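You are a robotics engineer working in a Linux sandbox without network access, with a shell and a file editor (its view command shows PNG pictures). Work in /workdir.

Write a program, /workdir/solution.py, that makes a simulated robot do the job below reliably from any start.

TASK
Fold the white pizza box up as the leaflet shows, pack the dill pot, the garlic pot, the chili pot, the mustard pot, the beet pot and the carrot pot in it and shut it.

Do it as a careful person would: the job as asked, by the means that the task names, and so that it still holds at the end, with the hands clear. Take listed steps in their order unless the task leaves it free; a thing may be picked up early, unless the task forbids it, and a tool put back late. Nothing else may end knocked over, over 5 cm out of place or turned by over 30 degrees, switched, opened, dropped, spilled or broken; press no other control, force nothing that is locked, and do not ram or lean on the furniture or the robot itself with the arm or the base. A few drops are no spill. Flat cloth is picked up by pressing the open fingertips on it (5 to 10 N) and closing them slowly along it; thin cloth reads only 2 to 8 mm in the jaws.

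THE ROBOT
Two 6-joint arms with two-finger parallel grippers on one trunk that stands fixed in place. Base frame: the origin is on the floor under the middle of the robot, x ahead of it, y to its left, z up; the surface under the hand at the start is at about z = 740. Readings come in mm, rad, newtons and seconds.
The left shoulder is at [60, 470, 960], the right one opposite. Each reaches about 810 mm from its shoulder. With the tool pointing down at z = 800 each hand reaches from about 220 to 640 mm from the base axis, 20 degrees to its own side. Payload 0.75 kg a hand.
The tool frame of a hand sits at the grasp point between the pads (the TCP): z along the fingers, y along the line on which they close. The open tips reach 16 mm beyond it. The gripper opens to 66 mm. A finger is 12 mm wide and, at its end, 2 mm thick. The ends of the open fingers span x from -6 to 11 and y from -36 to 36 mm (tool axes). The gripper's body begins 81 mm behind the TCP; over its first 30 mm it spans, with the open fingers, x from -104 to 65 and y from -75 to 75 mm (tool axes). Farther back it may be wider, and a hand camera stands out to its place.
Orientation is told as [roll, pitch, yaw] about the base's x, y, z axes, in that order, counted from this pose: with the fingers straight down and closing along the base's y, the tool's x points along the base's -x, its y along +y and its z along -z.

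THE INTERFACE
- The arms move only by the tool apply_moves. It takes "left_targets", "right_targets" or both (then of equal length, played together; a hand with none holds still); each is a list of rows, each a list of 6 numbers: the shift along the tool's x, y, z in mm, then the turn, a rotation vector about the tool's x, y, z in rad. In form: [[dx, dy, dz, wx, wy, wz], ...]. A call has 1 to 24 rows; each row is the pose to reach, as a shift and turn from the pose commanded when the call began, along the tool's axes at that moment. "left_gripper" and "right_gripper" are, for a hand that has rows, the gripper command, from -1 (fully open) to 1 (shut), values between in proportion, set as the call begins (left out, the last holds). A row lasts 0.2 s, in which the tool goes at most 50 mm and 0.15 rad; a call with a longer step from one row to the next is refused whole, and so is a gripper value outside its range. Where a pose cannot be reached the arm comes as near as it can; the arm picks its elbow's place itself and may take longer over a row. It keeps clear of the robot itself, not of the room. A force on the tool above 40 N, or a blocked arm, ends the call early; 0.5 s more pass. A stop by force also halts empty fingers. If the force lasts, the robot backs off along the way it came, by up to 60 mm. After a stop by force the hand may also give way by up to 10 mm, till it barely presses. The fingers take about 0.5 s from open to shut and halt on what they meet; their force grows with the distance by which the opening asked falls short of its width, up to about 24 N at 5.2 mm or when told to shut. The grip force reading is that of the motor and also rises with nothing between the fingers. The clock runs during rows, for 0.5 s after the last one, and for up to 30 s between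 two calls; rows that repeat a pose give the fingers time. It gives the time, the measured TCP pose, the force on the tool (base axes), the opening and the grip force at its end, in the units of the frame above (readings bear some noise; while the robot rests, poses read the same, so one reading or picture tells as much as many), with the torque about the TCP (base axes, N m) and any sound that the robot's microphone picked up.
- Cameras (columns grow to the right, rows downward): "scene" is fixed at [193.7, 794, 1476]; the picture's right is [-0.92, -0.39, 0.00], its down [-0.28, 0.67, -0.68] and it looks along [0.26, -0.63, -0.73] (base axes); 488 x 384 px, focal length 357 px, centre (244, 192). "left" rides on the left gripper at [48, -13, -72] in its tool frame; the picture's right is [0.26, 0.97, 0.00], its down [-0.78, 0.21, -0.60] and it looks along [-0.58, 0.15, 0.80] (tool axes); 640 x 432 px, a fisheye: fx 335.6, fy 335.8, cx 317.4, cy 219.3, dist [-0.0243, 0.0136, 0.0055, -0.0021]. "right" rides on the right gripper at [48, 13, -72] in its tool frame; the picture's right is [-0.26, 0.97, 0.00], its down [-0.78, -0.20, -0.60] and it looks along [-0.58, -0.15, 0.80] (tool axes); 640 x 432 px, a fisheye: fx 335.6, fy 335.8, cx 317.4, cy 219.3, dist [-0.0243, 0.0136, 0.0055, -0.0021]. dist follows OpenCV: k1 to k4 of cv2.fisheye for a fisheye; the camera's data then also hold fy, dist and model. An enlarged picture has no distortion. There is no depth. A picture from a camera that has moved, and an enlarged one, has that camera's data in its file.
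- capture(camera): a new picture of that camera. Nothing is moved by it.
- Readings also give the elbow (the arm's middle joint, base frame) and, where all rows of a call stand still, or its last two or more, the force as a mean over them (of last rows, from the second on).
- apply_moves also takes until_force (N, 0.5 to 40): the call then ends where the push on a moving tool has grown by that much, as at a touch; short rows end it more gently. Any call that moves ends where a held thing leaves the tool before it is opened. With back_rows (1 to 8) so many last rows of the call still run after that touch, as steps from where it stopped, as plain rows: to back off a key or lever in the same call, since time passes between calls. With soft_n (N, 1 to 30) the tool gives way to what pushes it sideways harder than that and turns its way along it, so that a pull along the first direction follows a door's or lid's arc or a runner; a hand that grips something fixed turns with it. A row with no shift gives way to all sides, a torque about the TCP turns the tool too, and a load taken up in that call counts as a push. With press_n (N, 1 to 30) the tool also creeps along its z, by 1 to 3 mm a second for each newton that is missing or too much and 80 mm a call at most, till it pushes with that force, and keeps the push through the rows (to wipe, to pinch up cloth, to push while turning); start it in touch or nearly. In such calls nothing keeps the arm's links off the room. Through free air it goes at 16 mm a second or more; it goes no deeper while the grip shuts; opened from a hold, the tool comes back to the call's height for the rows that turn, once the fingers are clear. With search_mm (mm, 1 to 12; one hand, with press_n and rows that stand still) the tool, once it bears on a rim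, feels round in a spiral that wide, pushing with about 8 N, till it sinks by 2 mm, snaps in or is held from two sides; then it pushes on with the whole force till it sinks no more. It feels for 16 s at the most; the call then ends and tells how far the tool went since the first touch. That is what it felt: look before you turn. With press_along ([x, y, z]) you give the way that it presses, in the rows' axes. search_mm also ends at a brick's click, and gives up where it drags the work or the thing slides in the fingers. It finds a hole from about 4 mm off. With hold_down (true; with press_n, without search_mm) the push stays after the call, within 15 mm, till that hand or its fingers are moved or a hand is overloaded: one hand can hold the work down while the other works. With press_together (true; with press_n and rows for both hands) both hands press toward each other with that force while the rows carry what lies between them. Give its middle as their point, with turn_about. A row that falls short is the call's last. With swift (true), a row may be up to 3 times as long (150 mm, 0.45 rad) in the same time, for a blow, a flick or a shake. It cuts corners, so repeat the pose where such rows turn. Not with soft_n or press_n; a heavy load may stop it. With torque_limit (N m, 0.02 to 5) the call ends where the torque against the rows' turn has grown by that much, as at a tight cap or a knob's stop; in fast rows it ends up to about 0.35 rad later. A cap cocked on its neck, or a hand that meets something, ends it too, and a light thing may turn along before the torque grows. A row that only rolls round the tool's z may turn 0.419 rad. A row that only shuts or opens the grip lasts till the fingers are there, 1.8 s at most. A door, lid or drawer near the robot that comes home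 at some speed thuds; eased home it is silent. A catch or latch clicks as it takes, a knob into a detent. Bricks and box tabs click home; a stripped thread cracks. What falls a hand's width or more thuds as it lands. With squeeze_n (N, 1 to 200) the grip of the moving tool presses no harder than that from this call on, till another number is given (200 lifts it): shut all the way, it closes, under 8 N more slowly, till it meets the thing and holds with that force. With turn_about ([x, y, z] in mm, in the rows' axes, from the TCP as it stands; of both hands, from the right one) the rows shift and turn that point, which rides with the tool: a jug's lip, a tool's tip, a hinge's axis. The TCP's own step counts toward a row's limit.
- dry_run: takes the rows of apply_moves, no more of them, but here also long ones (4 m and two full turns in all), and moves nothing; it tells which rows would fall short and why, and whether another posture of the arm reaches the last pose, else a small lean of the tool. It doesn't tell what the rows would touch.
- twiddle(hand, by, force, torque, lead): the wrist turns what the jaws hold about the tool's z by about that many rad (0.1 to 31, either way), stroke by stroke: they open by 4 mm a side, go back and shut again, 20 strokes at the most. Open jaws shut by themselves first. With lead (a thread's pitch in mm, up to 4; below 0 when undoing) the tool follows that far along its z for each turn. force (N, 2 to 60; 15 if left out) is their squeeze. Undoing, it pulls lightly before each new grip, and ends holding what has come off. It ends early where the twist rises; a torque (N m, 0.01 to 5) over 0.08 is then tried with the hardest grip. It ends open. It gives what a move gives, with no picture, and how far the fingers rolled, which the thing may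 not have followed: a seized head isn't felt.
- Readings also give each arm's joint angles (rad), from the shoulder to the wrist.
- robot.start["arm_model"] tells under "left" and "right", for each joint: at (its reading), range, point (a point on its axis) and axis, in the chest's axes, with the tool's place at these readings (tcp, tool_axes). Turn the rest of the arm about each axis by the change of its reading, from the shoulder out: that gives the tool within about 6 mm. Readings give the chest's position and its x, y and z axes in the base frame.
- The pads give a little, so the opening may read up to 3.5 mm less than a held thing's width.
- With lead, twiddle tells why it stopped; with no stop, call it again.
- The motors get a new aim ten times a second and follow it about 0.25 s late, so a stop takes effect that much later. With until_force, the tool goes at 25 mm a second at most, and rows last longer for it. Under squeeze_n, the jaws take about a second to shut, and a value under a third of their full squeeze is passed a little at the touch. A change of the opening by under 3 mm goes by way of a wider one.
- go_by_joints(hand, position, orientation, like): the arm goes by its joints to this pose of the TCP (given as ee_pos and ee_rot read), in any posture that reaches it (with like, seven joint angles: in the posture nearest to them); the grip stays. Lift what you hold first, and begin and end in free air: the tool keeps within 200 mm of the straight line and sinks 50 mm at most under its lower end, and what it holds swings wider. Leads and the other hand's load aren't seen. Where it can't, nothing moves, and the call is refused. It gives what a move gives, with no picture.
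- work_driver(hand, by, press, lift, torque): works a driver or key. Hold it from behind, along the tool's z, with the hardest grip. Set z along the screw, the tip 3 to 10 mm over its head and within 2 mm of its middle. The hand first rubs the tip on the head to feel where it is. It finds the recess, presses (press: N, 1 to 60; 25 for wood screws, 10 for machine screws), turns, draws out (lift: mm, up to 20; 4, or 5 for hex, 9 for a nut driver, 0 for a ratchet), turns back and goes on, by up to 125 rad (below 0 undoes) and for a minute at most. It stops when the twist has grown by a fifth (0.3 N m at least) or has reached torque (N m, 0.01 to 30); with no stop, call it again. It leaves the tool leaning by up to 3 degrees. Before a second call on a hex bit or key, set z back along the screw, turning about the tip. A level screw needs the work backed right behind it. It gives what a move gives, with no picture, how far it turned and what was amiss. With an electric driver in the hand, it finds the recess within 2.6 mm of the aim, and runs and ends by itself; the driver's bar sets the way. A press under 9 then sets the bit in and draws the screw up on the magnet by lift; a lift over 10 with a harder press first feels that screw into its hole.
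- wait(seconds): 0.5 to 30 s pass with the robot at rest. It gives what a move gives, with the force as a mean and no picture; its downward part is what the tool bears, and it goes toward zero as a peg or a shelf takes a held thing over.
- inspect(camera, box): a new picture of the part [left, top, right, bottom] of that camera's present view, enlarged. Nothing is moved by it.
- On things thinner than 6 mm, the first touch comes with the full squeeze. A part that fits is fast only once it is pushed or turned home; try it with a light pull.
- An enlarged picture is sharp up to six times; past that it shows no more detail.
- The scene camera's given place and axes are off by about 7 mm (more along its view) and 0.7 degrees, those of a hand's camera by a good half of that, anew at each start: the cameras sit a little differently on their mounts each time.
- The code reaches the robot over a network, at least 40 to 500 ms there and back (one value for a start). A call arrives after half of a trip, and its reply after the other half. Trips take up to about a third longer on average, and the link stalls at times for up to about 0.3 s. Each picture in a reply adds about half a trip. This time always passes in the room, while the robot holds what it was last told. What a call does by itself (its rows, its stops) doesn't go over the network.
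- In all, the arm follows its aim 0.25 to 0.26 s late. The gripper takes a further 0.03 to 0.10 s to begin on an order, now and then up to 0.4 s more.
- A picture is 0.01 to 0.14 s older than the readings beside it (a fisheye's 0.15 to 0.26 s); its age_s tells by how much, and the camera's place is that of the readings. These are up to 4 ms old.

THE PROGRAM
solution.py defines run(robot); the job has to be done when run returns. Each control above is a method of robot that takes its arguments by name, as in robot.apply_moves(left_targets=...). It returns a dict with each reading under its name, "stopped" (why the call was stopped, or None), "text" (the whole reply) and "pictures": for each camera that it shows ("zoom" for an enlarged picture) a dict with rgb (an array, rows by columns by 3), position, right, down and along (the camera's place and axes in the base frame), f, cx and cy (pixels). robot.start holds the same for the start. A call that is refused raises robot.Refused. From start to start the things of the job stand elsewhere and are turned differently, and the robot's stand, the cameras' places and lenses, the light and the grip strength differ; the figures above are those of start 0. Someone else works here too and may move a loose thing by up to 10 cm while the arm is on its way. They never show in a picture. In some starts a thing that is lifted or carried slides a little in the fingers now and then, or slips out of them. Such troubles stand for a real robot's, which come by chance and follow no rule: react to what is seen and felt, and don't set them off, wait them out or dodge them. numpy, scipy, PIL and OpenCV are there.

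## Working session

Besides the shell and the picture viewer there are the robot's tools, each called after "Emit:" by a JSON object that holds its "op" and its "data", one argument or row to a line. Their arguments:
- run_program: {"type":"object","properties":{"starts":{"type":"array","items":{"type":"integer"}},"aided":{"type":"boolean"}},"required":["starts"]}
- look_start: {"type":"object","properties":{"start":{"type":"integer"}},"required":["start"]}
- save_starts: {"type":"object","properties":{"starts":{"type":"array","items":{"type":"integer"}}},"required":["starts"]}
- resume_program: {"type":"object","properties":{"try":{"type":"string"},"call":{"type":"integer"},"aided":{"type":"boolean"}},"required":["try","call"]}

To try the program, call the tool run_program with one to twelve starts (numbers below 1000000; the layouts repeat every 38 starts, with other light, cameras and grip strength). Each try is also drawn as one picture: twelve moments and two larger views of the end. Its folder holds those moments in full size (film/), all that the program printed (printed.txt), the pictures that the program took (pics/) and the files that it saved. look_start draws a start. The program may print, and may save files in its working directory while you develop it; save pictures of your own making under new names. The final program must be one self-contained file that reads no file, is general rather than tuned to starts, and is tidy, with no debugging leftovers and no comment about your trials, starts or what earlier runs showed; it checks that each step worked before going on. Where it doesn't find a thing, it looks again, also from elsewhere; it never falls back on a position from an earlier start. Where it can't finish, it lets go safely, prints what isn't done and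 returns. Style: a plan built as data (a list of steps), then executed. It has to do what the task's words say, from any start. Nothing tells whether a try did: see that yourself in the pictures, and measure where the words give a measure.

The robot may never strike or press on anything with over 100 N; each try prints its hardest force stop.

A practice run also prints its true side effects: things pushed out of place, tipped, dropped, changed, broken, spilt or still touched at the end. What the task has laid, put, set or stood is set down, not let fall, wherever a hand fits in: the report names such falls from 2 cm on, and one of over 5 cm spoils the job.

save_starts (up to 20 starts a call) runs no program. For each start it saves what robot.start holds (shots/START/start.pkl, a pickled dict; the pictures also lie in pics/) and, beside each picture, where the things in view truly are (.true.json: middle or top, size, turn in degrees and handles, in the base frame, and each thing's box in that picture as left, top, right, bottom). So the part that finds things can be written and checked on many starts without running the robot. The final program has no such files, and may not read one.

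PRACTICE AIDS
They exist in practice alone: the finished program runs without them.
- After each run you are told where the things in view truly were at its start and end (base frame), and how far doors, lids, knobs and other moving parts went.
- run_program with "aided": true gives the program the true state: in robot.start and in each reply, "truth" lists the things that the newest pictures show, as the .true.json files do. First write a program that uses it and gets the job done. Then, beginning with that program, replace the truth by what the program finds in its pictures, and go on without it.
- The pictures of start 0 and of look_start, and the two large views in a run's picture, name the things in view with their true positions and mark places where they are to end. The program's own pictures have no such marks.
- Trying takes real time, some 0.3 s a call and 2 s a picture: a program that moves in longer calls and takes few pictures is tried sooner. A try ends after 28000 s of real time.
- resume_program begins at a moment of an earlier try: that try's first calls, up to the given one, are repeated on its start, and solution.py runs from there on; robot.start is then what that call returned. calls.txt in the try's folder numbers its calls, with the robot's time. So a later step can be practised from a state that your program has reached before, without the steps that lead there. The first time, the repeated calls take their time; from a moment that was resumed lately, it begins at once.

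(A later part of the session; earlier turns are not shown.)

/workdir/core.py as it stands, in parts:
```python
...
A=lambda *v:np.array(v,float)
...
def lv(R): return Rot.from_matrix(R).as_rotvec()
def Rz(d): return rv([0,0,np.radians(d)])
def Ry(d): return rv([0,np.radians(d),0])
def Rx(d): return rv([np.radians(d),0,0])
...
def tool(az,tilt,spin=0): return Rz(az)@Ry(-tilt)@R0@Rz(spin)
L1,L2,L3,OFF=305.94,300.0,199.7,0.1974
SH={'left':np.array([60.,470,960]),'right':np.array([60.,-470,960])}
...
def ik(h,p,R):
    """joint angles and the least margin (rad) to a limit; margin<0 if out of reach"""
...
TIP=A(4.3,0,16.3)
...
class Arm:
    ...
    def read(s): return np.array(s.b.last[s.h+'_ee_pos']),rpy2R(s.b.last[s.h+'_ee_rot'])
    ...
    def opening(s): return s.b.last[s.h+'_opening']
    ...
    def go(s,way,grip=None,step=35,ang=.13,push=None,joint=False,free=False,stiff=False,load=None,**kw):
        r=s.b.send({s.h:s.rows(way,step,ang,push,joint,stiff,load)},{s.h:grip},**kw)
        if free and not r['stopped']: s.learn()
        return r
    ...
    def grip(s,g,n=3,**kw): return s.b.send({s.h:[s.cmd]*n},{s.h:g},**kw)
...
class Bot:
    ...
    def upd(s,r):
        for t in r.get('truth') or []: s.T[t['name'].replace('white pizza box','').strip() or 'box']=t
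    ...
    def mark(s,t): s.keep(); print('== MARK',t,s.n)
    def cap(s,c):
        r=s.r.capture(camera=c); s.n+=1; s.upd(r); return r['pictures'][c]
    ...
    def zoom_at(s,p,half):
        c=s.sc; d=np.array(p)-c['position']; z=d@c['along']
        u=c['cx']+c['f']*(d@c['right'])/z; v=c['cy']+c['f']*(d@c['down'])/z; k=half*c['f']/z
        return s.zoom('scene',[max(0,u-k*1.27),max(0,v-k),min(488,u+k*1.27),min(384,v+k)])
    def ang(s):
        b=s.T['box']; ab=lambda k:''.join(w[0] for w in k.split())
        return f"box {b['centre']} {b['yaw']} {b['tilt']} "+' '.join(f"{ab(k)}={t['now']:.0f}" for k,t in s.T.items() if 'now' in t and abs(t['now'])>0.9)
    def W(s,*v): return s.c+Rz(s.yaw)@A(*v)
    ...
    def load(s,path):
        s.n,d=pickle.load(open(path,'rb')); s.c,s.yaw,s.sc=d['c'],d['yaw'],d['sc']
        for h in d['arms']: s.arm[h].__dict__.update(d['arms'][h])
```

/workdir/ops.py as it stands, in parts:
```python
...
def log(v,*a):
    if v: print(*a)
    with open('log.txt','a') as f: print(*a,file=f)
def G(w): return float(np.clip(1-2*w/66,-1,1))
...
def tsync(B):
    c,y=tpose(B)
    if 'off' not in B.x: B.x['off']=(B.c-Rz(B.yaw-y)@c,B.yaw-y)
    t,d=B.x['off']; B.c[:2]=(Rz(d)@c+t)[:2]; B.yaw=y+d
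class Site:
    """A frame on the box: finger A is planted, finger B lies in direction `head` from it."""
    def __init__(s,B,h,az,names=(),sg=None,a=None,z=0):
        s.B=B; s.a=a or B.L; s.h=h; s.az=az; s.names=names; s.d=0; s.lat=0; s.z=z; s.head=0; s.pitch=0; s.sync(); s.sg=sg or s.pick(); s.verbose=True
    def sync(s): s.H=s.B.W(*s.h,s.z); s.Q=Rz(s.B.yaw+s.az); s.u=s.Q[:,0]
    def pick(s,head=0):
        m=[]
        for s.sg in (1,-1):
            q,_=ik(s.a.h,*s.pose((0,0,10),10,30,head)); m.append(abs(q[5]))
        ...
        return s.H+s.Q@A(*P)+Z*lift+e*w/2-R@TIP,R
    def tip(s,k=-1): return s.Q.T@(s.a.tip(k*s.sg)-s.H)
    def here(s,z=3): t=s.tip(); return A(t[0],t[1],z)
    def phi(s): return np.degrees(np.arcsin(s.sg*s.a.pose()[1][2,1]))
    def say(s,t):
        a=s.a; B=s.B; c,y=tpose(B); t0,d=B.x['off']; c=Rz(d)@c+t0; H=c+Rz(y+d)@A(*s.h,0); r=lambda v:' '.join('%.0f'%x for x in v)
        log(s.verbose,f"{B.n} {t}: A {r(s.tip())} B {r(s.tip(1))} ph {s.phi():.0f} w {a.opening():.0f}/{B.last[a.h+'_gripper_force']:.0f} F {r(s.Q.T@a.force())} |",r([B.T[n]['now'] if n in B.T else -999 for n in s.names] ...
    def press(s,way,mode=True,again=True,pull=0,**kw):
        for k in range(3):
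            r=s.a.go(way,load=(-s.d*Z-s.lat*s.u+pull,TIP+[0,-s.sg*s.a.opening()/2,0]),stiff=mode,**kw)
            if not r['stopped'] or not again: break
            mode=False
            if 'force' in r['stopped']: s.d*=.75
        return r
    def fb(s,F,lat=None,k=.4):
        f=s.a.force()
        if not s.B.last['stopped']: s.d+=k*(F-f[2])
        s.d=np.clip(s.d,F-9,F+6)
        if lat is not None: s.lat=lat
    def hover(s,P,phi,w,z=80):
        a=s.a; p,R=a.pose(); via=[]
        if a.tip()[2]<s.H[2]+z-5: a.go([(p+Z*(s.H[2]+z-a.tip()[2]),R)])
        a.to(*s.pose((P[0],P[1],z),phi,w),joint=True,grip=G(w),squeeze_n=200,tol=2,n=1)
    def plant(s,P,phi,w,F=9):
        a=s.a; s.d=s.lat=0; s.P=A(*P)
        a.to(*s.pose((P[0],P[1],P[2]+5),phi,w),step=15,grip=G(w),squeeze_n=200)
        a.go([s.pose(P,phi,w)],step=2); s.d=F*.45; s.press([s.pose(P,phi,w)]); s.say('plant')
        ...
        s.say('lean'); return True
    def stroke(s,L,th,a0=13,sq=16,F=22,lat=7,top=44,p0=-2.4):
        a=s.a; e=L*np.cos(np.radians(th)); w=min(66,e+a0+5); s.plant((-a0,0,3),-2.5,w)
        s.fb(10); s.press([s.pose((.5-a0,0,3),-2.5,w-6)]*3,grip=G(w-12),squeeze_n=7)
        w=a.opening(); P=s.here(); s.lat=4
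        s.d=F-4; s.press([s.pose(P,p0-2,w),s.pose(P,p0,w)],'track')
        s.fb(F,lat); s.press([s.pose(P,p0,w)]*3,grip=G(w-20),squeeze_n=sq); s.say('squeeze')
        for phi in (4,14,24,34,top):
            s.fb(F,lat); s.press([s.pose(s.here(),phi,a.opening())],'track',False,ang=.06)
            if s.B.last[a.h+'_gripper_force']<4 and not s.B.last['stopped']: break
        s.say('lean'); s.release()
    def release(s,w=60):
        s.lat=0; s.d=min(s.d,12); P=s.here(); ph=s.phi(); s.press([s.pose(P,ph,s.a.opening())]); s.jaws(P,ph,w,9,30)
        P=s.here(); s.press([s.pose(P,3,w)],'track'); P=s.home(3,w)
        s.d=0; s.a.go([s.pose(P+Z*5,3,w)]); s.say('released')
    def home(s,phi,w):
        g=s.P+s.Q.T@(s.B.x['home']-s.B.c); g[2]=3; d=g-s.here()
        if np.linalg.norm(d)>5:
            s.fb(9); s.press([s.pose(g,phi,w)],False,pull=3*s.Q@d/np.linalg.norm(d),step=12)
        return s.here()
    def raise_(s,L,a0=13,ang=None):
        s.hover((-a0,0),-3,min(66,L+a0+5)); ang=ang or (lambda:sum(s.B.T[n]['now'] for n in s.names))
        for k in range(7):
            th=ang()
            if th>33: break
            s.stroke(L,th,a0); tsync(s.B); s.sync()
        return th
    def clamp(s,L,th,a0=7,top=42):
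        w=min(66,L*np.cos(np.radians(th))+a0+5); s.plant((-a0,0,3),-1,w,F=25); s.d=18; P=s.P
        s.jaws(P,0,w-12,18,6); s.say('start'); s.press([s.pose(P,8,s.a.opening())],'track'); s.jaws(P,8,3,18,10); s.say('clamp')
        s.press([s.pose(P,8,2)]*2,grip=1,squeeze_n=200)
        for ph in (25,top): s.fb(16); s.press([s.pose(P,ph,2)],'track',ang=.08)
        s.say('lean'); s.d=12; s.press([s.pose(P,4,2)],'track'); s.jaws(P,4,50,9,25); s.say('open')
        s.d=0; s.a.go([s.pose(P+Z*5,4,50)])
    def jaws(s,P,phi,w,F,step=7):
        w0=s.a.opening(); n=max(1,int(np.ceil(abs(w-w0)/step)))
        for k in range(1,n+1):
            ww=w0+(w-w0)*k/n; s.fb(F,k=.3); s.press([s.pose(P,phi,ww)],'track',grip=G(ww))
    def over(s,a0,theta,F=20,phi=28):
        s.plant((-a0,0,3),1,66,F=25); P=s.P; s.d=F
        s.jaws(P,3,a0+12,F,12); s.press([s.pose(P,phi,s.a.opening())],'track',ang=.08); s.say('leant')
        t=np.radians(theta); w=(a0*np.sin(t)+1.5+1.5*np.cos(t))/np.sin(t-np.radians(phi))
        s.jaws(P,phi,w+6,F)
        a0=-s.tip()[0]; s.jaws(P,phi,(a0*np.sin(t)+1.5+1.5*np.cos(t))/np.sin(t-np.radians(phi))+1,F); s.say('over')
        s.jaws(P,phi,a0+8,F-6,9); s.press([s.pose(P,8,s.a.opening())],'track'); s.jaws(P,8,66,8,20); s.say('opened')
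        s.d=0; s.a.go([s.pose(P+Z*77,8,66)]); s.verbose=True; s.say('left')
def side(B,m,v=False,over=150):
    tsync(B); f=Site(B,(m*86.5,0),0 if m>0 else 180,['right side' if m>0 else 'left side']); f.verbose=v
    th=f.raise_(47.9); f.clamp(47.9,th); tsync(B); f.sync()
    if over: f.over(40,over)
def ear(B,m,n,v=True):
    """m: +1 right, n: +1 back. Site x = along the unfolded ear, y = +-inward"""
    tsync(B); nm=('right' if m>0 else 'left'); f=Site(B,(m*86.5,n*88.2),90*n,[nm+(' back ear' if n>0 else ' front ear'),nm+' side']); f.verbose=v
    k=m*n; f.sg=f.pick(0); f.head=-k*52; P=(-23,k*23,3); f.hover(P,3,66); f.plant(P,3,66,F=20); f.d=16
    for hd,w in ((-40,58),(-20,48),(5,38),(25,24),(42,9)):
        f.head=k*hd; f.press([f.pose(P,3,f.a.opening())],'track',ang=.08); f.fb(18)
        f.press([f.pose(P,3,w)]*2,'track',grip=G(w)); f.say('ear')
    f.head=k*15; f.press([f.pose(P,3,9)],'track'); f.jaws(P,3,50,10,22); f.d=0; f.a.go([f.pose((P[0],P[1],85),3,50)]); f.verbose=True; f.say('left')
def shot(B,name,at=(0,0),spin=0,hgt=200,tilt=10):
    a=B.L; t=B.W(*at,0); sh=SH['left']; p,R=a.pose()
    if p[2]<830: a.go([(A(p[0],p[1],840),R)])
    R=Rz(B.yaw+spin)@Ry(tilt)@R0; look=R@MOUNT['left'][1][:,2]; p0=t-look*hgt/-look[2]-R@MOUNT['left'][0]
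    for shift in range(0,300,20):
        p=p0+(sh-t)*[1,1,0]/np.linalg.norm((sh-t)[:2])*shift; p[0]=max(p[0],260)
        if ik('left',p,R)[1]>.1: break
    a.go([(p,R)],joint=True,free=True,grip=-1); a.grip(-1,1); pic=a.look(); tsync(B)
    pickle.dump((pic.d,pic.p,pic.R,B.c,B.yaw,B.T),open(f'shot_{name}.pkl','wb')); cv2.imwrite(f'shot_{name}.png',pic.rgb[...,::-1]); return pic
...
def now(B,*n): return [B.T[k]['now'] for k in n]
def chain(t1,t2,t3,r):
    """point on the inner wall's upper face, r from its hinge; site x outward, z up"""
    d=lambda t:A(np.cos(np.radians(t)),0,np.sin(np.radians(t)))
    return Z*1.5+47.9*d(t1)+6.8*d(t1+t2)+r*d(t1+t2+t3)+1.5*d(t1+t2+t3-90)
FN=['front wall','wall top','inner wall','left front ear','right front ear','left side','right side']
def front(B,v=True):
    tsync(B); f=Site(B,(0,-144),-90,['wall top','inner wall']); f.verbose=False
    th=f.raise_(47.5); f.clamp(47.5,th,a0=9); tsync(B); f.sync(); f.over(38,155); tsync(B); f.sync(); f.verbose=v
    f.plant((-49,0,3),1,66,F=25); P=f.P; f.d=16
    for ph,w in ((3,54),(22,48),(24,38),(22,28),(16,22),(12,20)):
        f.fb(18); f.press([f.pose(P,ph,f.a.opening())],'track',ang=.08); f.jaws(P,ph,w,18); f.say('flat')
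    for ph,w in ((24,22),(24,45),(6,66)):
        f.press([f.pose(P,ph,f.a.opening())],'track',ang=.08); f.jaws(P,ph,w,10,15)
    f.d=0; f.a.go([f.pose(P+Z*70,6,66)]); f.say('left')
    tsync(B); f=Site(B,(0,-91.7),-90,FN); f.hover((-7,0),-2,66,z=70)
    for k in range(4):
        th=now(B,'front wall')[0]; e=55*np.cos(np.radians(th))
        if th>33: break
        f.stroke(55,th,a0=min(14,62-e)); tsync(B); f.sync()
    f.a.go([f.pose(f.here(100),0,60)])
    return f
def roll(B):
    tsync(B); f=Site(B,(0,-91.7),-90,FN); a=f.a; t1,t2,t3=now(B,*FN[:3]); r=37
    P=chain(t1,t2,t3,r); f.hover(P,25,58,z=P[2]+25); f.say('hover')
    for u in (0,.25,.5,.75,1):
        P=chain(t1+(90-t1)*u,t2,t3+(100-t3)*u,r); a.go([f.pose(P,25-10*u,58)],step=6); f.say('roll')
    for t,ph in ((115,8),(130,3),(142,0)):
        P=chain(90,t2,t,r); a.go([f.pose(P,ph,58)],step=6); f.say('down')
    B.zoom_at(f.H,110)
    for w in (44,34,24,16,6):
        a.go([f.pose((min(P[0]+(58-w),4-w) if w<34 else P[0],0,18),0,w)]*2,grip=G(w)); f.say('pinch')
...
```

View /workdir/runs/038_start15/film.png

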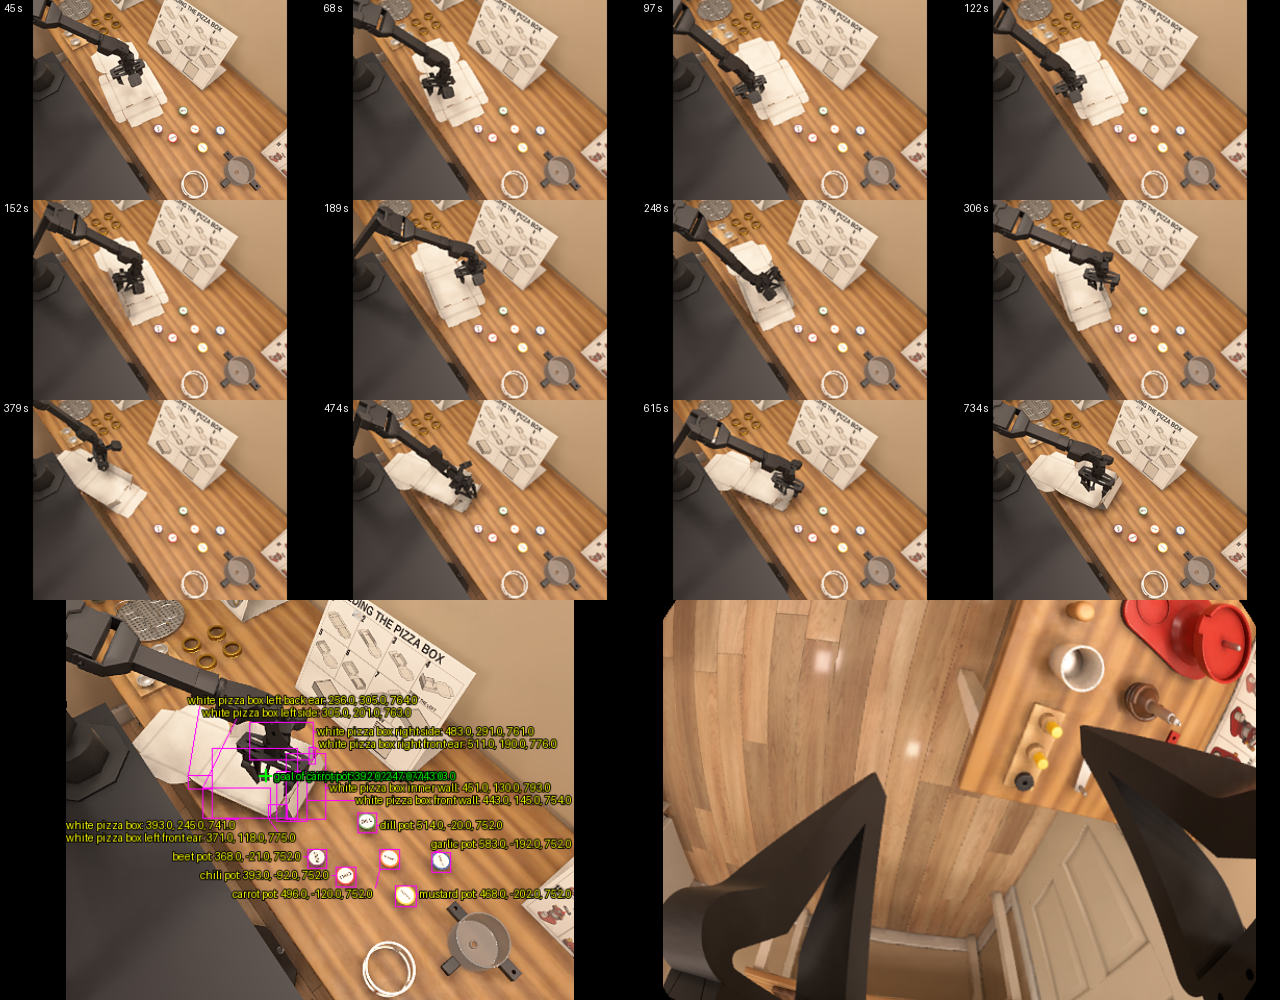

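```bash
cd /workdir; cat > solution.py <<'E'
import sys; sys.path.insert(0,'/workdir')
from ops import *
def run(robot):
    B=Bot(robot); a=B.L
    a.go([(A(400,250,900),tool(0,0))],joint=True)
    def ok(p,R):
        p0,Ra=a.cmd; p1=A(380,p[1],p[2]); rows=[np.r_[Ra.T@(q-p0),lv(Ra.T@R)].tolist() for q in (p1,p)]
        t=robot.dry_run(left_targets=rows)['text']; return 'body' not in t,t
    print(ok(A(150,200,760),tool(0,0))[1][:600])
    for y,z in ((200,760),(0,760),(400,760),(200,830),(200,900)):
        out=[]
        for spin in (0,45,90,135,170,-45,-90,-135) if (y,z)==(200,760) else (0,90,170):
            lo,hi=100,380
            for k in range(6):
                m=(lo+hi)/2
                if ok(A(m,y,z),tool(0,0,spin))[0]: hi=m
                else: lo=m
            out.append((spin,round(hi)))
        print(y,z,out)
    for tilt in (-20,20,44):
        out=[]
        for spin in (0,90,170):
            lo,hi=100,380
            for k in range(6):
                m=(lo+hi)/2
                if ok(A(m,200,760),tool(0,tilt,spin))[0]: hi=m
                else: lo=m
            out.append((spin,round(hi)))
        print('tilt',tilt,out)
E
```

```text
(no output)
```

Emit:
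{"op": "run_program", "data": {
  "starts": [15]
}}

```text
start 15: the program ran to its end; ended at 22 s after 176 calls; force stops 0; side effects: none; picture: runs/039_start15/film.png
truly, at the start (base frame, mm): white pizza box middle [395.0, 236.0, 741.0], turned -11.0 degrees; dill pot middle [514.0, -20.0, 752.0], turned -24.0 degrees; white pizza box inside top [396.0, 237.0, 743.0], turned -11.0 degrees; garlic pot middle [583.0, -192.0, 752.0], turned -119.0 degrees; chili pot middle [393.0, -92.0, 752.0], turned 168.0 degrees; mustard pot middle [468.0, -202.0, 752.0], turned -83.0 degrees; beet pot middle [368.0, -21.0, 752.0], turned 66.0 degrees; carrot pot middle [496.0, -120.0, 752.0], turned 120.0 degrees; white pizza box front wall middle [374.0, 122.0, 741.0], turned to -0.0 degrees (shut 90.0, open 0.0); white pizza box wall top middle [369.0, 95.0, 741.0], turned to -0.0 degrees (shut 90.0, open 0.0); white pizza box left side middle [286.0, 256.0, 741.0], turned to 0.0 degrees (shut 90.0, open 0.0); white pizza box left front ear middle [265.0, 140.0, 741.0], turned to -0.0 degrees (shut 90.0, open 0.0); white pizza box inner wall middle [364.0, 68.0, 741.0], turned to 0.0 degrees (shut 90.0, open 0.0); white pizza box right side middle [504.0, 215.0, 741.0], turned to 0.0 degrees (shut 90.0, open 0.0); white pizza box right front ear middle [482.0, 100.0, 741.0], turned to -0.0 degrees (shut 90.0, open 0.0); white pizza box back wall middle [416.0, 349.0, 741.0], turned to -0.0 degrees (shut 90.0, open 0.0)
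truly, at the end (base frame, mm): white pizza box middle [395.0, 236.0, 741.0], turned -11.0 degrees; dill pot middle [514.0, -20.0, 752.0], turned -24.0 degrees; white pizza box inside top [396.0, 237.0, 743.0], turned -11.0 degrees; garlic pot middle [583.0, -192.0, 752.0], turned -119.0 degrees; chili pot middle [393.0, -92.0, 752.0], turned 168.0 degrees; mustard pot middle [468.0, -202.0, 752.0], turned -83.0 degrees; beet pot middle [368.0, -21.0, 752.0], turned 66.0 degrees; carrot pot middle [496.0, -120.0, 752.0], turned 120.0 degrees; white pizza box back wall middle [416.0, 349.0, 741.0], turned to -0.0 degrees (shut 90.0, open 0.0); white pizza box right side middle [504.0, 215.0, 741.0], turned to 0.0 degrees (shut 90.0, open 0.0); white pizza box left side middle [286.0, 256.0, 741.0], turned to 0.0 degrees (shut 90.0, open 0.0); white pizza box front wall middle [374.0, 122.0, 741.0], turned to -0.0 degrees (shut 90.0, open 0.0); white pizza box right back ear middle [525.0, 329.0, 741.0], turned to 0.0 degrees (shut 90.0, open 0.0); white pizza box left back ear middle [308.0, 369.0, 741.0], turned to 0.0 degrees (shut 90.0, open 0.0); white pizza box wall top middle [369.0, 95.0, 741.0], turned to -0.0 degrees (shut 90.0, open 0.0); white pizza box right front ear middle [482.0, 100.0, 741.0], turned to -0.0 degrees (shut 90.0, open 0.0)
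truly, parts that move: white pizza box front wall turns from 90 (shut) to 0 (open) degrees: -0 at the start, -0 to -0 on the way, -0 at the end; white pizza box wall top turns from 90 (shut) to 0 (open) degrees: -0 at the start, -0 to -0 on the way, -0 at the end; white pizza box left side turns from 90 (shut) to 0 (open) degrees: 0 at the start, 0 to 0 on the way, 0 at the end; white pizza box left front ear turns from 90 (shut) to 0 (open) degrees: -0 at the start, -0 to -0 on the way, -0 at the end; white pizza box inner wall turns from 90 (shut) to 0 (open) degrees: 0 at the start, 0 to 0 on the way, 0 at the end; white pizza box right side turns from 90 (shut) to 0 (open) degrees: 0 at the start, 0 to 0 on the way, 0 at the end; white pizza box right front ear turns from 90 (shut) to 0 (open) degrees: -0 at the start, -0 to -0 on the way, -0 at the end; white pizza box back wall turns from 90 (shut) to 0 (open) degrees: -0 at the start, -0 to -0 on the way, -0 at the end
left hand would fall short: row 2 (row 2: the arm would meet the robot's body; short by 81.0 mm and 0.0 rad; no clear posture reaches the last pose from here)
200 760 [(0, 231), (45, 236), (90, 236), (135, 236), (170, 209), (-45, 236), (-90, 236), (-135, 104)]
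0 760 [(0, 222), (90, 236), (170, 209)]
400 760 [(0, 231), (90, 244), (170, 258)]
200 830 [(0, 188), (90, 214), (170, 192)]
200 900 [(0, 104), (90, 104), (170, 104)]
tilt -20 [(0, 183), (90, 214), (170, 192)]
tilt 20 [(0, 262), (90, 275), (170, 323)]
tilt 44 [(0, 292), (90, 292), (170, 336)]
```

```bash
cd /workdir; python - <<'E'
s=open('ops.py').read()
a=s.index('class Site:'); b=s.index('    def tip(s,k=-1)')
s=s[:a]+'''HULL=np.array([(-130,30,-120),(-130,-30,-120),(65,25,-72),(65,-25,-72),(20,75,-81),(20,-75,-81),(-20,75,-81),(-20,-75,-81),(0,35,-200),(0,-35,-200)],float)
def room(h,p,R):
    """how freely an arm takes this pose: 1 or more is free, below 0 is out of reach"""
    q,m=ik(h,p,R)
    if q is None: return -1+m
    H=p+HULL@R.T; trunk=np.maximum(H[:,0]-180,H[:,2]-900).min()
    return min(m/.15,(L1+L2-4-np.linalg.norm(p-R[:,2]*L3-SH[h]))/30,trunk/15)
class Site:
    """A frame on the box: finger A is planted, finger B lies in direction `head` from it."""
    def __init__(s,B,h,az,names=(),keys=(((-13,0,3),-3,66,0),((-13,0,3),44,45,0),((-40,0,3),30,20,0),((-13,0,90),0,66,0)),arms=('left',),tilts=((0,0),(0,10),(0,-10),(0,18),(0,-18),(0,25),(0,-25)),z=0):
        s.B=B; s.h=h; s.az=az; s.names=names; s.d=0; s.lat=0; s.z=z; s.head=0; s.sync(); s.verbose=True; best=[]
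        for arm in arms:
            for s.sg in (1,-1):
                for s.tilt in tilts:
                    m=min(room(arm,*s.pose(*k)) for k in keys); q,_=ik(arm,*s.pose(*keys[0]))
                    best.append((min(m,1)-np.hypot(*s.tilt)/40-(abs(q[5])/30 if q is not None else 0),m,arm,s.sg,s.tilt))
        _,m,arm,s.sg,s.tilt=max(best); s.a=B.arm[arm]; log(0,'site',names[0],arm,s.sg,s.tilt,'%.2f'%m)
    def sync(s): s.H=s.B.W(*s.h,s.z); s.Q=Rz(s.B.yaw+s.az); s.u=s.Q[:,0]
    def pose(s,P,phi,w,head=None):
        head=s.head if head is None else head; t=Rz(-head)@A(*s.tilt,0); pitch=-t[1]; phi=max(phi,-t[0]) if t[0]<0 else phi
        M=s.Q@Rz(head)@Ry(-phi)@Rx(pitch); e=M[:,0]; z=-M[:,2]; R=np.c_[np.cross(s.sg*e,z),s.sg*e,z]
        lift=2*max(0,np.sin(np.radians(phi)))+5.5*abs(np.sin(np.radians(pitch)))
        return s.H+s.Q@A(*P)+Z*lift+e*w/2-R@TIP,R
'''+s[b:]
a=s.index('    def release('); b=s.index('    def home(')
s=s[:a]+'''    def release(s,w=66):
        s.lat=0; s.d=min(s.d,12); P=s.here(); ph=s.phi(); s.press([s.pose(P,ph,s.a.opening())]); s.jaws(P,ph,w,9,30)
        P=s.home(ph,w); s.d=0; s.a.go([s.pose(P+Z*12,ph,w),s.pose(P+A(8,0,55),0,w)]); s.say('released')
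'''+s[b:]
a=s.index('def ear('); b=s.index('def shot(')
s=s[:a]+'''def ear(B,m,n,v=True):
    """m: +1 right, n: +1 back. Site x = along the unfolded ear, y = +-inward"""
    tsync(B); nm=('right' if m>0 else 'left'); k=m*n; P=(-23,k*23,3); steps=((-52,66),(-40,58),(-20,48),(5,38),(25,24),(42,9))
    d=Rz(-B.yaw-90*n)@(SH['left']-B.W(m*86.5,n*88.2,0)); d=d[:2]/np.hypot(*d[:2])
    f=Site(B,(m*86.5,n*88.2),90*n,[nm+(' back ear' if n>0 else ' front ear'),nm+' side'],[(P,3,w,k*h) for h,w in steps],tilts=[tuple(d*t) for t in (0,10,18,25)]); f.verbose=v
    f.head=-k*52; f.hover(P,3,66); f.plant(P,3,66,F=20); f.d=16
    for hd,w in steps[1:]:
        f.head=k*hd; f.press([f.pose(P,3,f.a.opening())],'track',ang=.08); f.fb(18)
        f.press([f.pose(P,3,w)]*2,'track',grip=G(w)); f.say('ear')
    f.head=k*15; f.press([f.pose(P,3,9)],'track'); f.jaws(P,3,50,10,22); f.d=0; f.a.go([f.pose((P[0],P[1],85),3,50)]); f.verbose=True; f.say('left')
def shift(B,to):
    tsync(B); d=to-B.c
    if np.hypot(*d[:2])<8: return
    f=Site(B,(0,0),-90,['left side']); f.verbose=False; f.hover((0,0),3,20); f.plant((0,0,3),3,20); f.fb(8); g=f.Q.T@d; g[2]=3
    f.press([f.pose(g,3,20)],False,pull=3*d/np.linalg.norm(d),step=12); f.d=0; f.a.go([f.pose(f.here(80),3,20)]); f.say('shifted'); tsync(B)
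'''+s[b:]
a=s.index('def front(')
s=s[:a]+'''def front(B,v=True):
    tsync(B); f=Site(B,(0,-144),-90,['wall top','inner wall']); f.verbose=False
    th=f.raise_(47.5); f.clamp(47.5,th,a0=9); tsync(B); f.sync(); f.verbose=v; f.over(38,155)
    tsync(B); f=Site(B,(0,-91.7),-90,FN); f.verbose=v; f.hover((0,0),-2,66,z=70)
    for k in range(4):
        t=now(B,*FN[:3]); th=t[0]; e=max(chain(*t,0)[0]+1,chain(*t,45)[0]-5)
        if th>24: break
        a0=min(14,63-e); f.a.go([f.pose((8-a0,0,60),-2.5,66),f.pose((8-a0,0,45),-2.5,66),f.pose((-a0,0,12),-2.5,66)],step=15)
        f.stroke(55,th,a0=a0,w=66); tsync(B); f.sync()
    e=chain(*now(B,*FN[:3]),0)[0]; f.a.go([f.pose((min(14,62-e)*-1,0,60),0,66)]); f.plant((-min(14,62-e),0,3),0,66,F=25); P=f.P; f.d=16
    f.jaws(P,2,50,16); f.press([f.pose(P,40,50)],'track',ang=.08); f.say('leant')
    a0=-f.tip()[0]; f.jaws(P,40,(23.8+.819*a0-1.7),16); f.say('upright')
    f.jaws(P,40,66,9,12); f.d=0; f.a.go([f.pose(P+A(-45,0,55),40,66),f.pose(P+A(-25,0,100),10,66)]); f.say('left')
def roll(B):
    tsync(B); f=Site(B,(0,-91.7),-90,FN); a=f.a; t1,t2,t3=now(B,*FN[:3]); r=35
    P=chain(t1,t2,t3,r); f.hover(P+A(8,0,0),10,58,z=P[2]+25); f.say('hover')
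    for u in (0,.25,.5,.75,1):
        P=chain(t1+(88-t1)*u,t2,t3+(100-t3)*u,r); a.go([f.pose(P,10,58)],step=6); f.say('roll')
    for t,ph in ((112,8),(124,3),(136,0)):
        P=chain(88,t2,t,r-3); a.go([f.pose(P,ph,58)],step=6); f.say('down')
    B.zoom_at(f.H,110)
    for w in (44,34,26,18,10):
        a.go([f.pose((min(P[0]+(58-w),4-w) if w<34 else P[0],0,22),0,w)]*2,grip=G(w)); f.say('pinch')
    a.grip(1,3); f.say('full'); B.zoom_at(f.H,110); return f
'''
s=s.replace("""lat=7,top=44,p0=-2.4):
        a=s.a; e=L*np.cos(np.radians(th)); w=min(66,e+a0+5);""","""lat=7,top=44,p0=-2.4,w=None):
        a=s.a; e=L*np.cos(np.radians(th)); w=w or min(66,e+a0+5);""")
open('ops.py','w').write(s)
E
cat > solution.py <<'E'
import sys; sys.path.insert(0,'/workdir')
from ops import *
def run(robot):
    B=Bot(robot); B.load('/workdir/runs/014_start15/cal.pkl'); a=B.L; B.x['home']=H=B.c+A(20,-5,0)
    shift(B,H); side(B,-1); shift(B,H); side(B,1)
    for m,n in ((1,-1),(-1,-1),(1,1),(-1,1)): shift(B,H); ear(B,m,n,False)
    print(B.ang()); shift(B,H); front(B); shot(B,'front',(0,-60)); print(B.ang())
    f=roll(B); w=a.opening(); P=f.here(18)
    for z in (12,6):
        P[2]=z; a.go([f.pose(P,0,w)],step=3); f.say('slide')
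    a.go([f.pose(P,0,40)]*3,grip=G(40)); f.say('open'); shot(B,'rolled',(0,-60))
E
```

```text
(no output)
```

Emit:
{"op": "resume_program", "data": {
  "try": "014_start15",
  "call": 24,
  "aided": true
}}

```text
start 15: the program ran to its end; ended at 811 s after 628 calls; force stops 2, the hardest at 42 N; side effects: none; picture: runs/040_start15/film.png
truly, at the start (base frame, mm): white pizza box middle [395.0, 236.0, 741.0], turned -11.0 degrees; dill pot middle [514.0, -20.0, 752.0], turned -24.0 degrees; white pizza box inside top [396.0, 237.0, 743.0], turned -11.0 degrees; garlic pot middle [583.0, -192.0, 752.0], turned -119.0 degrees; chili pot middle [393.0, -92.0, 752.0], turned 168.0 degrees; mustard pot middle [468.0, -202.0, 752.0], turned -83.0 degrees; beet pot middle [368.0, -21.0, 752.0], turned 66.0 degrees; carrot pot middle [496.0, -120.0, 752.0], turned 120.0 degrees; white pizza box front wall middle [374.0, 122.0, 741.0], turned to -0.0 degrees (shut 90.0, open 0.0); white pizza box wall top middle [369.0, 95.0, 741.0], turned to -0.0 degrees (shut 90.0, open 0.0); white pizza box left side middle [286.0, 256.0, 741.0], turned to 0.0 degrees (shut 90.0, open 0.0); white pizza box left front ear middle [265.0, 140.0, 741.0], turned to -0.0 degrees (shut 90.0, open 0.0); white pizza box inner wall middle [364.0, 68.0, 741.0], turned to 0.0 degrees (shut 90.0, open 0.0); white pizza box right side middle [504.0, 215.0, 741.0], turned to 0.0 degrees (shut 90.0, open 0.0); white pizza box right front ear middle [482.0, 100.0, 741.0], turned to -0.0 degrees (shut 90.0, open 0.0); white pizza box back wall middle [416.0, 349.0, 741.0], turned to -0.0 degrees (shut 90.0, open 0.0)
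truly, at the end (base frame, mm): white pizza box middle [440.0, 337.0, 742.0], turned -12.0 degrees; dill pot middle [514.0, -20.0, 752.0], turned -24.0 degrees; garlic pot middle [583.0, -192.0, 752.0], turned -119.0 degrees; chili pot middle [393.0, -92.0, 752.0], turned 168.0 degrees; mustard pot middle [468.0, -202.0, 752.0], turned -83.0 degrees; beet pot middle [368.0, -21.0, 752.0], turned 66.0 degrees; carrot pot middle [496.0, -120.0, 752.0], turned 120.0 degrees; white pizza box inner wall middle [412.0, 211.0, 797.0], turned to 62.2 degrees (shut 90.0, open 0.0); white pizza box left front ear middle [352.0, 253.0, 772.0], turned to 65.1 degrees (shut 90.0, open 0.0); white pizza box wall top middle [411.0, 207.0, 772.0], turned to 8.6 degrees (shut 90.0, open 0.0); white pizza box front wall middle [416.0, 228.0, 756.0], turned to 36.0 degrees (shut 90.0, open 0.0); white pizza box right front ear middle [486.0, 223.0, 772.0], turned to 63.6 degrees (shut 90.0, open 0.0); white pizza box left side middle [349.0, 357.0, 765.0], turned to 73.5 degrees (shut 90.0, open 0.0); white pizza box right side middle [532.0, 317.0, 764.0], turned to 72.0 degrees (shut 90.0, open 0.0); white pizza box left back ear middle [393.0, 450.0, 771.0], turned to 63.9 degrees (shut 90.0, open 0.0); white pizza box right back ear middle [530.0, 418.0, 772.0], turned to 66.8 degrees (shut 90.0, open 0.0)
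truly, parts that move: white pizza box front wall turns from 90 (shut) to 0 (open) degrees: -0 at the start, -1.8 to 89.8 on the way, 36 at the end; white pizza box wall top turns from 90 (shut) to 0 (open) degrees: -0 at the start, -0.7 to 23.6 on the way, 8.6 at the end; white pizza box left side turns from 90 (shut) to 0 (open) degrees: 0 at the start, 0 to 138.1 on the way, 73.5 at the end; white pizza box left front ear turns from 90 (shut) to 0 (open) degrees: -0 at the start, -6.8 to 120.9 on the way, 65.1 at the end; white pizza box inner wall turns from 90 (shut) to 0 (open) degrees: 0 at the start, -0.1 to 119.1 on the way, 62.2 at the end; white pizza box right side turns from 90 (shut) to 0 (open) degrees: 0 at the start, 0 to 136.5 on the way, 72 at the end; white pizza box right front ear turns from 90 (shut) to 0 (open) degrees: -0 at the start, -3.8 to 116.9 on the way, 63.6 at the end; white pizza box back wall turns from 90 (shut) to 0 (open) degrees: -0 at the start, -0 to 0.3 on the way, -0 at the end
6/0 F -3 -3 -0 | 20 9 62 64 62 72 69 | 29 4 0 
592 plant: A -8 3 3 B 57 2 0 ph -2 w 65/0 F -3 -3 8 | 20 9 62 64 62 72 69 | 0 0 0 
595 squeeze: A -6 2 3 B 45 2 1 ph -2 w 50/14 F 8 2 20 | 21 10 62 64 62 72 69 | -3 -1 -0 
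   TXT 599 stopped in row 3 (left hand): the held thing left the tool; 
600 lean: A -20 -3 4 B 6 -3 28 ph 44 w 35/0 F 10 4 24 | 87 9 53 97 98 67 65 | -18 -4 -1 
605 released: A -4 1 57 B 62 1 57 ph 0 w 66/0 F -3 -3 1 | 44 9 60 65 64 67 65 | -11 -0 0 
613 plant: A -14 2 3 B 52 2 3 ph 0 w 66/0 F -1 -2 19 | 44 9 60 65 64 67 65 | 0 0 0 
617 leant: A -15 -1 3 B 22 -1 34 ph 40 w 48/0 F 1 2 21 | 81 9 56 88 89 67 65 | -1 -1 -0 
620 upright: A -9 -5 4 B 16 -5 25 ph 40 w 33/0 F 4 3 17 | 90 6 48 98 99 68 66 | -6 -3 -1 
624 left: A -38 -2 101 B 27 -1 113 ph 10 w 66/0 F -1 -2 0 | 47 8 58 68 66 67 66 | -14 -2 0 
box [419.0, 259.0, 741.0] -10.0 0 ls=67 rs=66 fw=47 wt=8 lbe=64 lfe=68 rbe=67 rfe=66 iw=58
629 hover: A 33 1 101 B 90 1 111 ph 10 w 58/0 F -0 -0 -1 | 47 8 58 68 66 67 66 | 0 0 0 
630 roll: A 23 -1 74 B 80 -1 84 ph 10 w 58/0 F 1 1 2 | 46 9 64 67 66 67 66 | 0 0 0 
631 roll: A 5 -2 72 B 62 -2 82 ph 10 w 58/0 F 2 3 -0 | 46 10 71 67 66 67 65 | -12 0 0 
632 roll: A -9 -1 69 B 48 -1 79 ph 10 w 58/0 F 3 3 0 | 54 10 77 72 73 67 66 | -18 -0 -0 
633 roll: A -16 -2 65 B 40 -2 75 ph 11 w 57/0 F 4 2 5 | 60 11 81 78 79 69 68 | -18 -0 -0 
634 roll: A -13 -1 64 B 42 -2 75 ph 12 w 56/0 F 4 -5 27 | 58 11 82 76 78 70 69 | -18 -0 -0 
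635 down: A -8 -1 61 B 47 -0 71 ph 10 w 56/0 F 1 -12 24 | 54 11 85 74 74 71 71 | -18 0 -0 1
636 down: A 1 -1 55 B 57 -1 61 ph 5 w 56/0 F 4 -5 21 | 43 13 91 70 70 74 74 | -18 1 -0 1
637 down: A 8 -0 49 B 64 -2 51 ph 2 w 56/0 F 6 -5 18 | 32 14 96 67 67 78 78 | -18 1 0 1
639 pinch: A -17 -1 22 B 27 -1 23 ph 0 w 44/0 F 1 0 3 | 13 11 89 64 63 77 74 | -70 4 -2 
640 pinch: A -18 -1 21 B 16 -2 21 ph -0 w 34/0 F 3 4 -1 | 32 10 72 64 63 75 74 | -71 3 -2 
641 pinch: A -19 -2 21 B 6 -2 21 ph 0 w 26/0 F 2 2 -1 | 35 9 71 65 63 74 73 | -72 3 -2 
642 pinch: A -14 1 21 B 4 1 22 ph 0 w 17/0 F -1 -3 2 | 35 9 64 65 63 74 73 | -72 3 -2 
643 pinch: A -7 1 21 B 4 1 21 ph -0 w 11/0 F -2 -3 0 | 35 9 62 65 63 74 73 | -72 3 -2 
644 full: A -1 1 22 B -1 1 22 ph -0 w 0/24 F -1 -1 1 | 35 9 62 65 63 74 73 | -72 3 -2 
646 slide: A -1 3 12 B -1 3 12 ph 0 w 0/23 F -2 -3 1 | 35 9 62 65 63 74 73 | -72 3 -2 
647 slide: A -3 1 5 B -3 1 5 ph -0 w 0/24 F -0 -0 1 | 35 9 62 65 63 74 73 | -72 3 -2 
648 open: A 1 1 5 B 41 1 5 ph 0 w 40/0 F -2 -3 1 | 36 9 62 65 64 74 72 | -80 3 -2
```

```bash
cd /workdir; grep -v "ear:" runs/040_start15/log.txt | grep "site\|left:\|released\|shifted" | cut -c1-130 | head -42; sed -n '/site wall top/,/^592/p' runs/040_start15/log.txt | tail -22
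```

```text
site left side left -1 (0, 0) 3.86
36 shifted: A -0 26 80 B 20 26 81 ph 3 w 20/0 F -0 1 -2 | 0 | 1 4 0 
site left side left -1 (0, 0) 2.01
57 released: A -13 -0 59 B 53 0 59 ph 0 w 66/0 F -3 1 -2 | 9 | -21 3 1 
75 released: A 3 -1 58 B 69 -0 58 ph 0 w 66/0 F -3 1 -2 | 25 | -5 1 0 
89 released: A 2 -1 58 B 68 -0 58 ph 0 w 66/0 F -3 2 -1 | 38 | -1 -1 0 
136 left: A -39 -3 80 B 26 -2 89 ph 8 w 66/0 F 0 0 -2 | 76 | -4 0 0 
site left side left -1 (0, 0) 3.54
145 shifted: A -0 -24 79 B 20 -23 80 ph 3 w 20/0 F 0 -0 -2 | 76 | 0 -18 -1 
site right side left 1 (0, 0) 0.79
164 released: A -10 1 58 B 56 1 58 ph 0 w 66/0 F -4 0 1 | 8 | -23 2 -0 
181 released: A 12 -2 57 B 78 -2 57 ph 0 w 66/0 F -3 1 -0 | 26 | 4 -3 3 
196 released: A 8 4 54 B 73 4 54 ph -0 w 66/0 F 0 -1 -1 | 29 | 9 4 1 
212 released: A -1 2 55 B 66 2 55 ph -0 w 66/0 F -0 -0 -2 | 32 | 4 1 1 
228 released: A -4 1 54 B 61 1 54 ph -0 w 66/0 F -1 -1 -2 | 34 | -0 2 0 
272 left: A -40 -2 81 B 26 -2 91 ph 8 w 66/0 F 1 -1 -2 | 74 | -7 3 0 
site left side left -1 (0, 0) 3.66
281 shifted: A 2 23 81 B 22 23 82 ph 3 w 20/0 F 1 2 -2 | 75 | 1 5 0 
site right front ear left -1 (np.float64(-0.0), np.float64(-0.0)) 2.46
304 left: A -23 -22 84 B 25 -35 86 ph 2 w 50/0 F 0 0 -3 | 63 69 | -2 -2 -1 
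site left side left -1 (0, 0) 3.73
314 shifted: A 4 18 82 B 24 19 83 ph 3 w 20/0 F 0 0 -0 | 75 | 1 4 0 
site left front ear left -1 (np.float64(-0.0), np.float64(-0.0)) 3.20
336 left: A -23 24 86 B 25 37 88 ph 3 w 50/0 F -0 1 -1 | 64 74 | -8 -7 -1 
site left side left -1 (0, 0) 3.81
347 shifted: A 9 17 81 B 29 17 82 ph 3 w 20/0 F 0 -1 -2 | 74 | 8 11 1 
site right back ear left 1 (np.float64(0.0), np.float64(0.0)) 3.42
369 left: A -24 23 87 B 24 36 89 ph 3 w 50/0 F 0 0 -1 | 68 69 | 0 2 0 
site left back ear left 1 (np.float64(0.0), np.float64(0.0)) 2.66
392 left: A -25 -24 87 B 24 -37 89 ph 3 w 50/0 F -1 -0 -3 | 65 75 | -5 5 -0 
site left side left -1 (0, 0) 3.70
402 shifted: A -8 15 78 B 12 15 79 ph 3 w 21/0 F -1 0 -2 | 75 | -3 9 0 
site wall top left -1 (0, 0) 2.24
423 released: A -6 1 58 B 60 1 58 ph 0 w 66/0 F -2 -2 1 | 0 11 | -13 1 -0 
441 released: A 7 1 58 B 73 1 58 ph 0 w 66/0 F -2 -2 0 | -0 29 | -5 2 -1 
456 released: A 13 -3 53 B 79 -2 52 ph -0 w 66/0 F -0 1 -2 | 1 29 | 13 -0 -0 
472 released: A -4 1 52 B 61 1 51 ph -0 w 66/0 F 1 0 -2 | 1 30 | -1 -2 -1 
488 released: A 1 -2 52 B 67 -2 51 ph -0 w 66/0 F 1 -0 -3 | 1 30 | 5 -0 -0 
504 released: A -7 -1 53 B 58 -1 53 ph -0 w 66/0 F -1 -0 -1 | 1 31 | -4 -2 -1 
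520 released: A -4 -1 51 B 62 -1 51 ph -0 w 66/0 F 0 0 -2 | 1 31 | -1 -0 -0 
563 left: A -38 0 79 B 28 1 88 ph 8 w 66/0 F 1 1 -1 | 9 62 | -15 -6 -1 
site front wall left -1 (0, 0) 3.39
499 lean: A -11 -1 3 B 18 -1 5 ph 4 w 29/0 F 9 4 18 | 11 58 | -1 0 -0 
504 released: A -7 -1 53 B 58 -1 53 ph -0 w 66/0 F -1 -0 -1 | 1 31 | -4 -2 -1 
511 plant: A -12 1 4 B 46 1 1 ph -2 w 58/1 F -1 -0 6 | 1 31 | 0 0 0 
514 squeeze: A -9 2 3 B 24 2 1 ph -3 w 33/1 F 5 -2 23 | 7 50 | 1 1 0 
515 lean: A -10 2 3 B 20 2 5 ph 4 w 30/0 F 9 4 18 | 11 56 | -0 1 0 
520 released: A -4 -1 51 B 62 -1 51 ph -0 w 66/0 F 0 0 -2 | 1 31 | -1 -0 -0 
527 plant: A -10 0 3 B 44 0 2 ph -1 w 54/0 F 1 1 18 | 1 31 | 0 0 0 
529 start: A -9 0 4 B 35 -0 4 ph 0 w 44/2 F 4 5 16 | 3 39 | 0 -0 -0 
534 clamp: A -5 -2 4 B -2 -2 4 ph 8 w 3/4 F 7 6 16 | 8 84 | -6 -2 -0 
537 lean: A -7 -3 5 B -6 -3 6 ph 42 w 2/30 F 2 2 22 | 24 106 | -7 -3 -1 
540 open: A -16 0 3 B 35 1 6 ph 3 w 51/2 F -7 -6 16 | 3 56 | -16 -0 -0 
548 plant: A -37 1 3 B 29 1 4 ph 1 w 66/0 F -0 -3 15 | 5 56 | -11 -1 -0 
551 leant: A -38 -1 3 B 5 -2 26 ph 27 w 48/0 F 6 7 15 | 11 75 | -11 -3 -1 
556 over: A -37 -3 4 B -18 -3 13 ph 28 w 21/1 F 6 7 18 | 15 119 | -11 -4 -1 
562 opened: A -40 -3 3 B 25 -2 11 ph 7 w 66/0 F -4 -5 18 | 9 62 | -14 -5 -1 
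563 left: A -38 0 79 B 28 1 88 ph 8 w 66/0 F 1 1 -1 | 9 62 | -15 -6 -1 
site front wall left -1 (0, 0) 3.39
572 plant: A 2 0 3 B 68 -0 0 ph -2 w 66/0 F 0 1 14 | 0 9 62 64 62 75 69 | 0 0 0 
575 squeeze: A 2 -1 3 B 51 -1 1 ph -3 w 49/14 F 7 1 18 | 0 11 80 64 62 75 69 | -4 -0 -0 
580 lean: A -9 -3 7 B 26 -3 40 ph 44 w 49/14 F 8 0 27 | 45 19 79 70 74 72 69 | -12 -3 -1 
584 released: A 43 2 57 B 108 2 58 ph 0 w 66/0 F -3 -3 -0 | 20 9 62 64 62 72 69 | 29 4 0 
592 plant: A -8 3 3 B 57 2 0 ph -2 w 65/0 F -3 -3 8 | 20 9 62 64 62 72 69 | 0 0 0 
```

```bash
cd /workdir; sed -n 3,22p runs/040_start15/log.txt | cut -c1-110; python - <<'E'
s=open('ops.py').read()
s=s.replace("def over(s,a0,theta,F=20,phi=28):","def over(s,a0,theta,F=20,phi=28,hold=0):")
s=s.replace("""s.say('over')
""","""s.say('over')
        for t in range(0,hold,30): s.B.wait(min(30,hold-t))
""")
s=s.replace("if th>33: break","if th>23: break")
open('ops.py','w').write(s)
s=open('core.py').read()
s=s.replace("    def cap(s,c):","    def wait(s,t): s.last=s.r.wait(seconds=t); s.n+=1; s.upd(s.last)\n    def cap(s,c):")
open('core.py','w').write(s)
E
cat > solution.py <<'E'
import sys; sys.path.insert(0,'/workdir')
from ops import *
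def run(robot):
    B=Bot(robot); B.load('/workdir/runs/014_start15/cal.pkl'); a=B.L; B.x['home']=H=B.c.copy()
    f=Site(B,(-86.5,0),180,['left side']); tsync(B); f.verbose=False
    th=f.raise_(47.9); f.clamp(47.9,th)
    for hold in (0,0,5,15,30,90,0):
        tsync(B); f.sync(); f.verbose=False; f.over(40,148,hold=hold); B.wait(20); B.cap('left'); print(hold,B.ang())
E
```

```text
36 shifted: A -0 26 80 B 20 26 81 ph 3 w 20/0 F -0 1 -2 | 0 | 1 4 0 
site left side left -1 (0, 0) 2.01
45 plant: A -13 -1 4 B 53 -1 1 ph -3 w 66/0 F 3 -1 22 | 0 | -0 -0 0 
48 squeeze: A -8 -1 3 B 47 -1 1 ph -2 w 55/14 F 10 -2 23 | 1 | -0 0 0 
52 lean: A -7 -1 4 B 27 -1 26 ph 34 w 41/0 F 7 0 15 | 9 | -7 0 0 
57 released: A -13 -0 59 B 53 0 59 ph 0 w 66/0 F -3 1 -2 | 9 | -21 3 1 
64 plant: A -13 0 4 B 53 -0 1 ph -2 w 66/1 F 5 -2 16 | 9 | 0 0 0 
67 squeeze: A -10 0 3 B 44 0 2 ph -2 w 54/14 F 9 -2 23 | 10 | -2 1 0 
72 lean: A -6 -1 4 B 26 -1 35 ph 44 w 44/14 F 10 -1 22 | 55 | -6 1 0 
75 released: A 3 -1 58 B 69 -0 58 ph 0 w 66/0 F -3 1 -2 | 25 | -5 1 0 
78 plant: A -13 0 3 B 47 0 1 ph -3 w 61/0 F 2 -2 11 | 25 | -0 0 0 
81 squeeze: A -9 0 3 B 41 0 1 ph -2 w 50/14 F 8 -1 23 | 26 | 1 1 0 
86 lean: A -3 -0 4 B 23 -0 31 ph 44 w 38/13 F 9 -1 24 | 75 | -3 1 0 
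89 released: A 2 -1 58 B 68 -0 58 ph 0 w 66/0 F -3 2 -1 | 38 | -1 -1 0 
96 plant: A -7 -1 3 B 43 -0 2 ph -1 w 50/0 F 3 -2 18 | 38 | -0 0 0 
99 start: A -6 -1 3 B 33 -1 3 ph 0 w 39/3 F 2 -1 21 | 44 | 1 -0 -0 
106 clamp: A -4 1 3 B -1 1 4 ph 8 w 3/11 F 4 -1 19 | 92 | -3 1 -0 
109 lean: A -5 1 3 B -3 1 5 ph 42 w 3/11 F 6 -2 15 | 124 | -3 1 -0 
112 open: A -9 -2 3 B 41 -1 6 ph 3 w 50/2 F -5 1 5 | 64 | -7 -1 0 
120 plant: A -40 0 3 B 26 -0 4 ph 1 w 66/0 F 1 -1 23 | 64 | 0 0 0 
```

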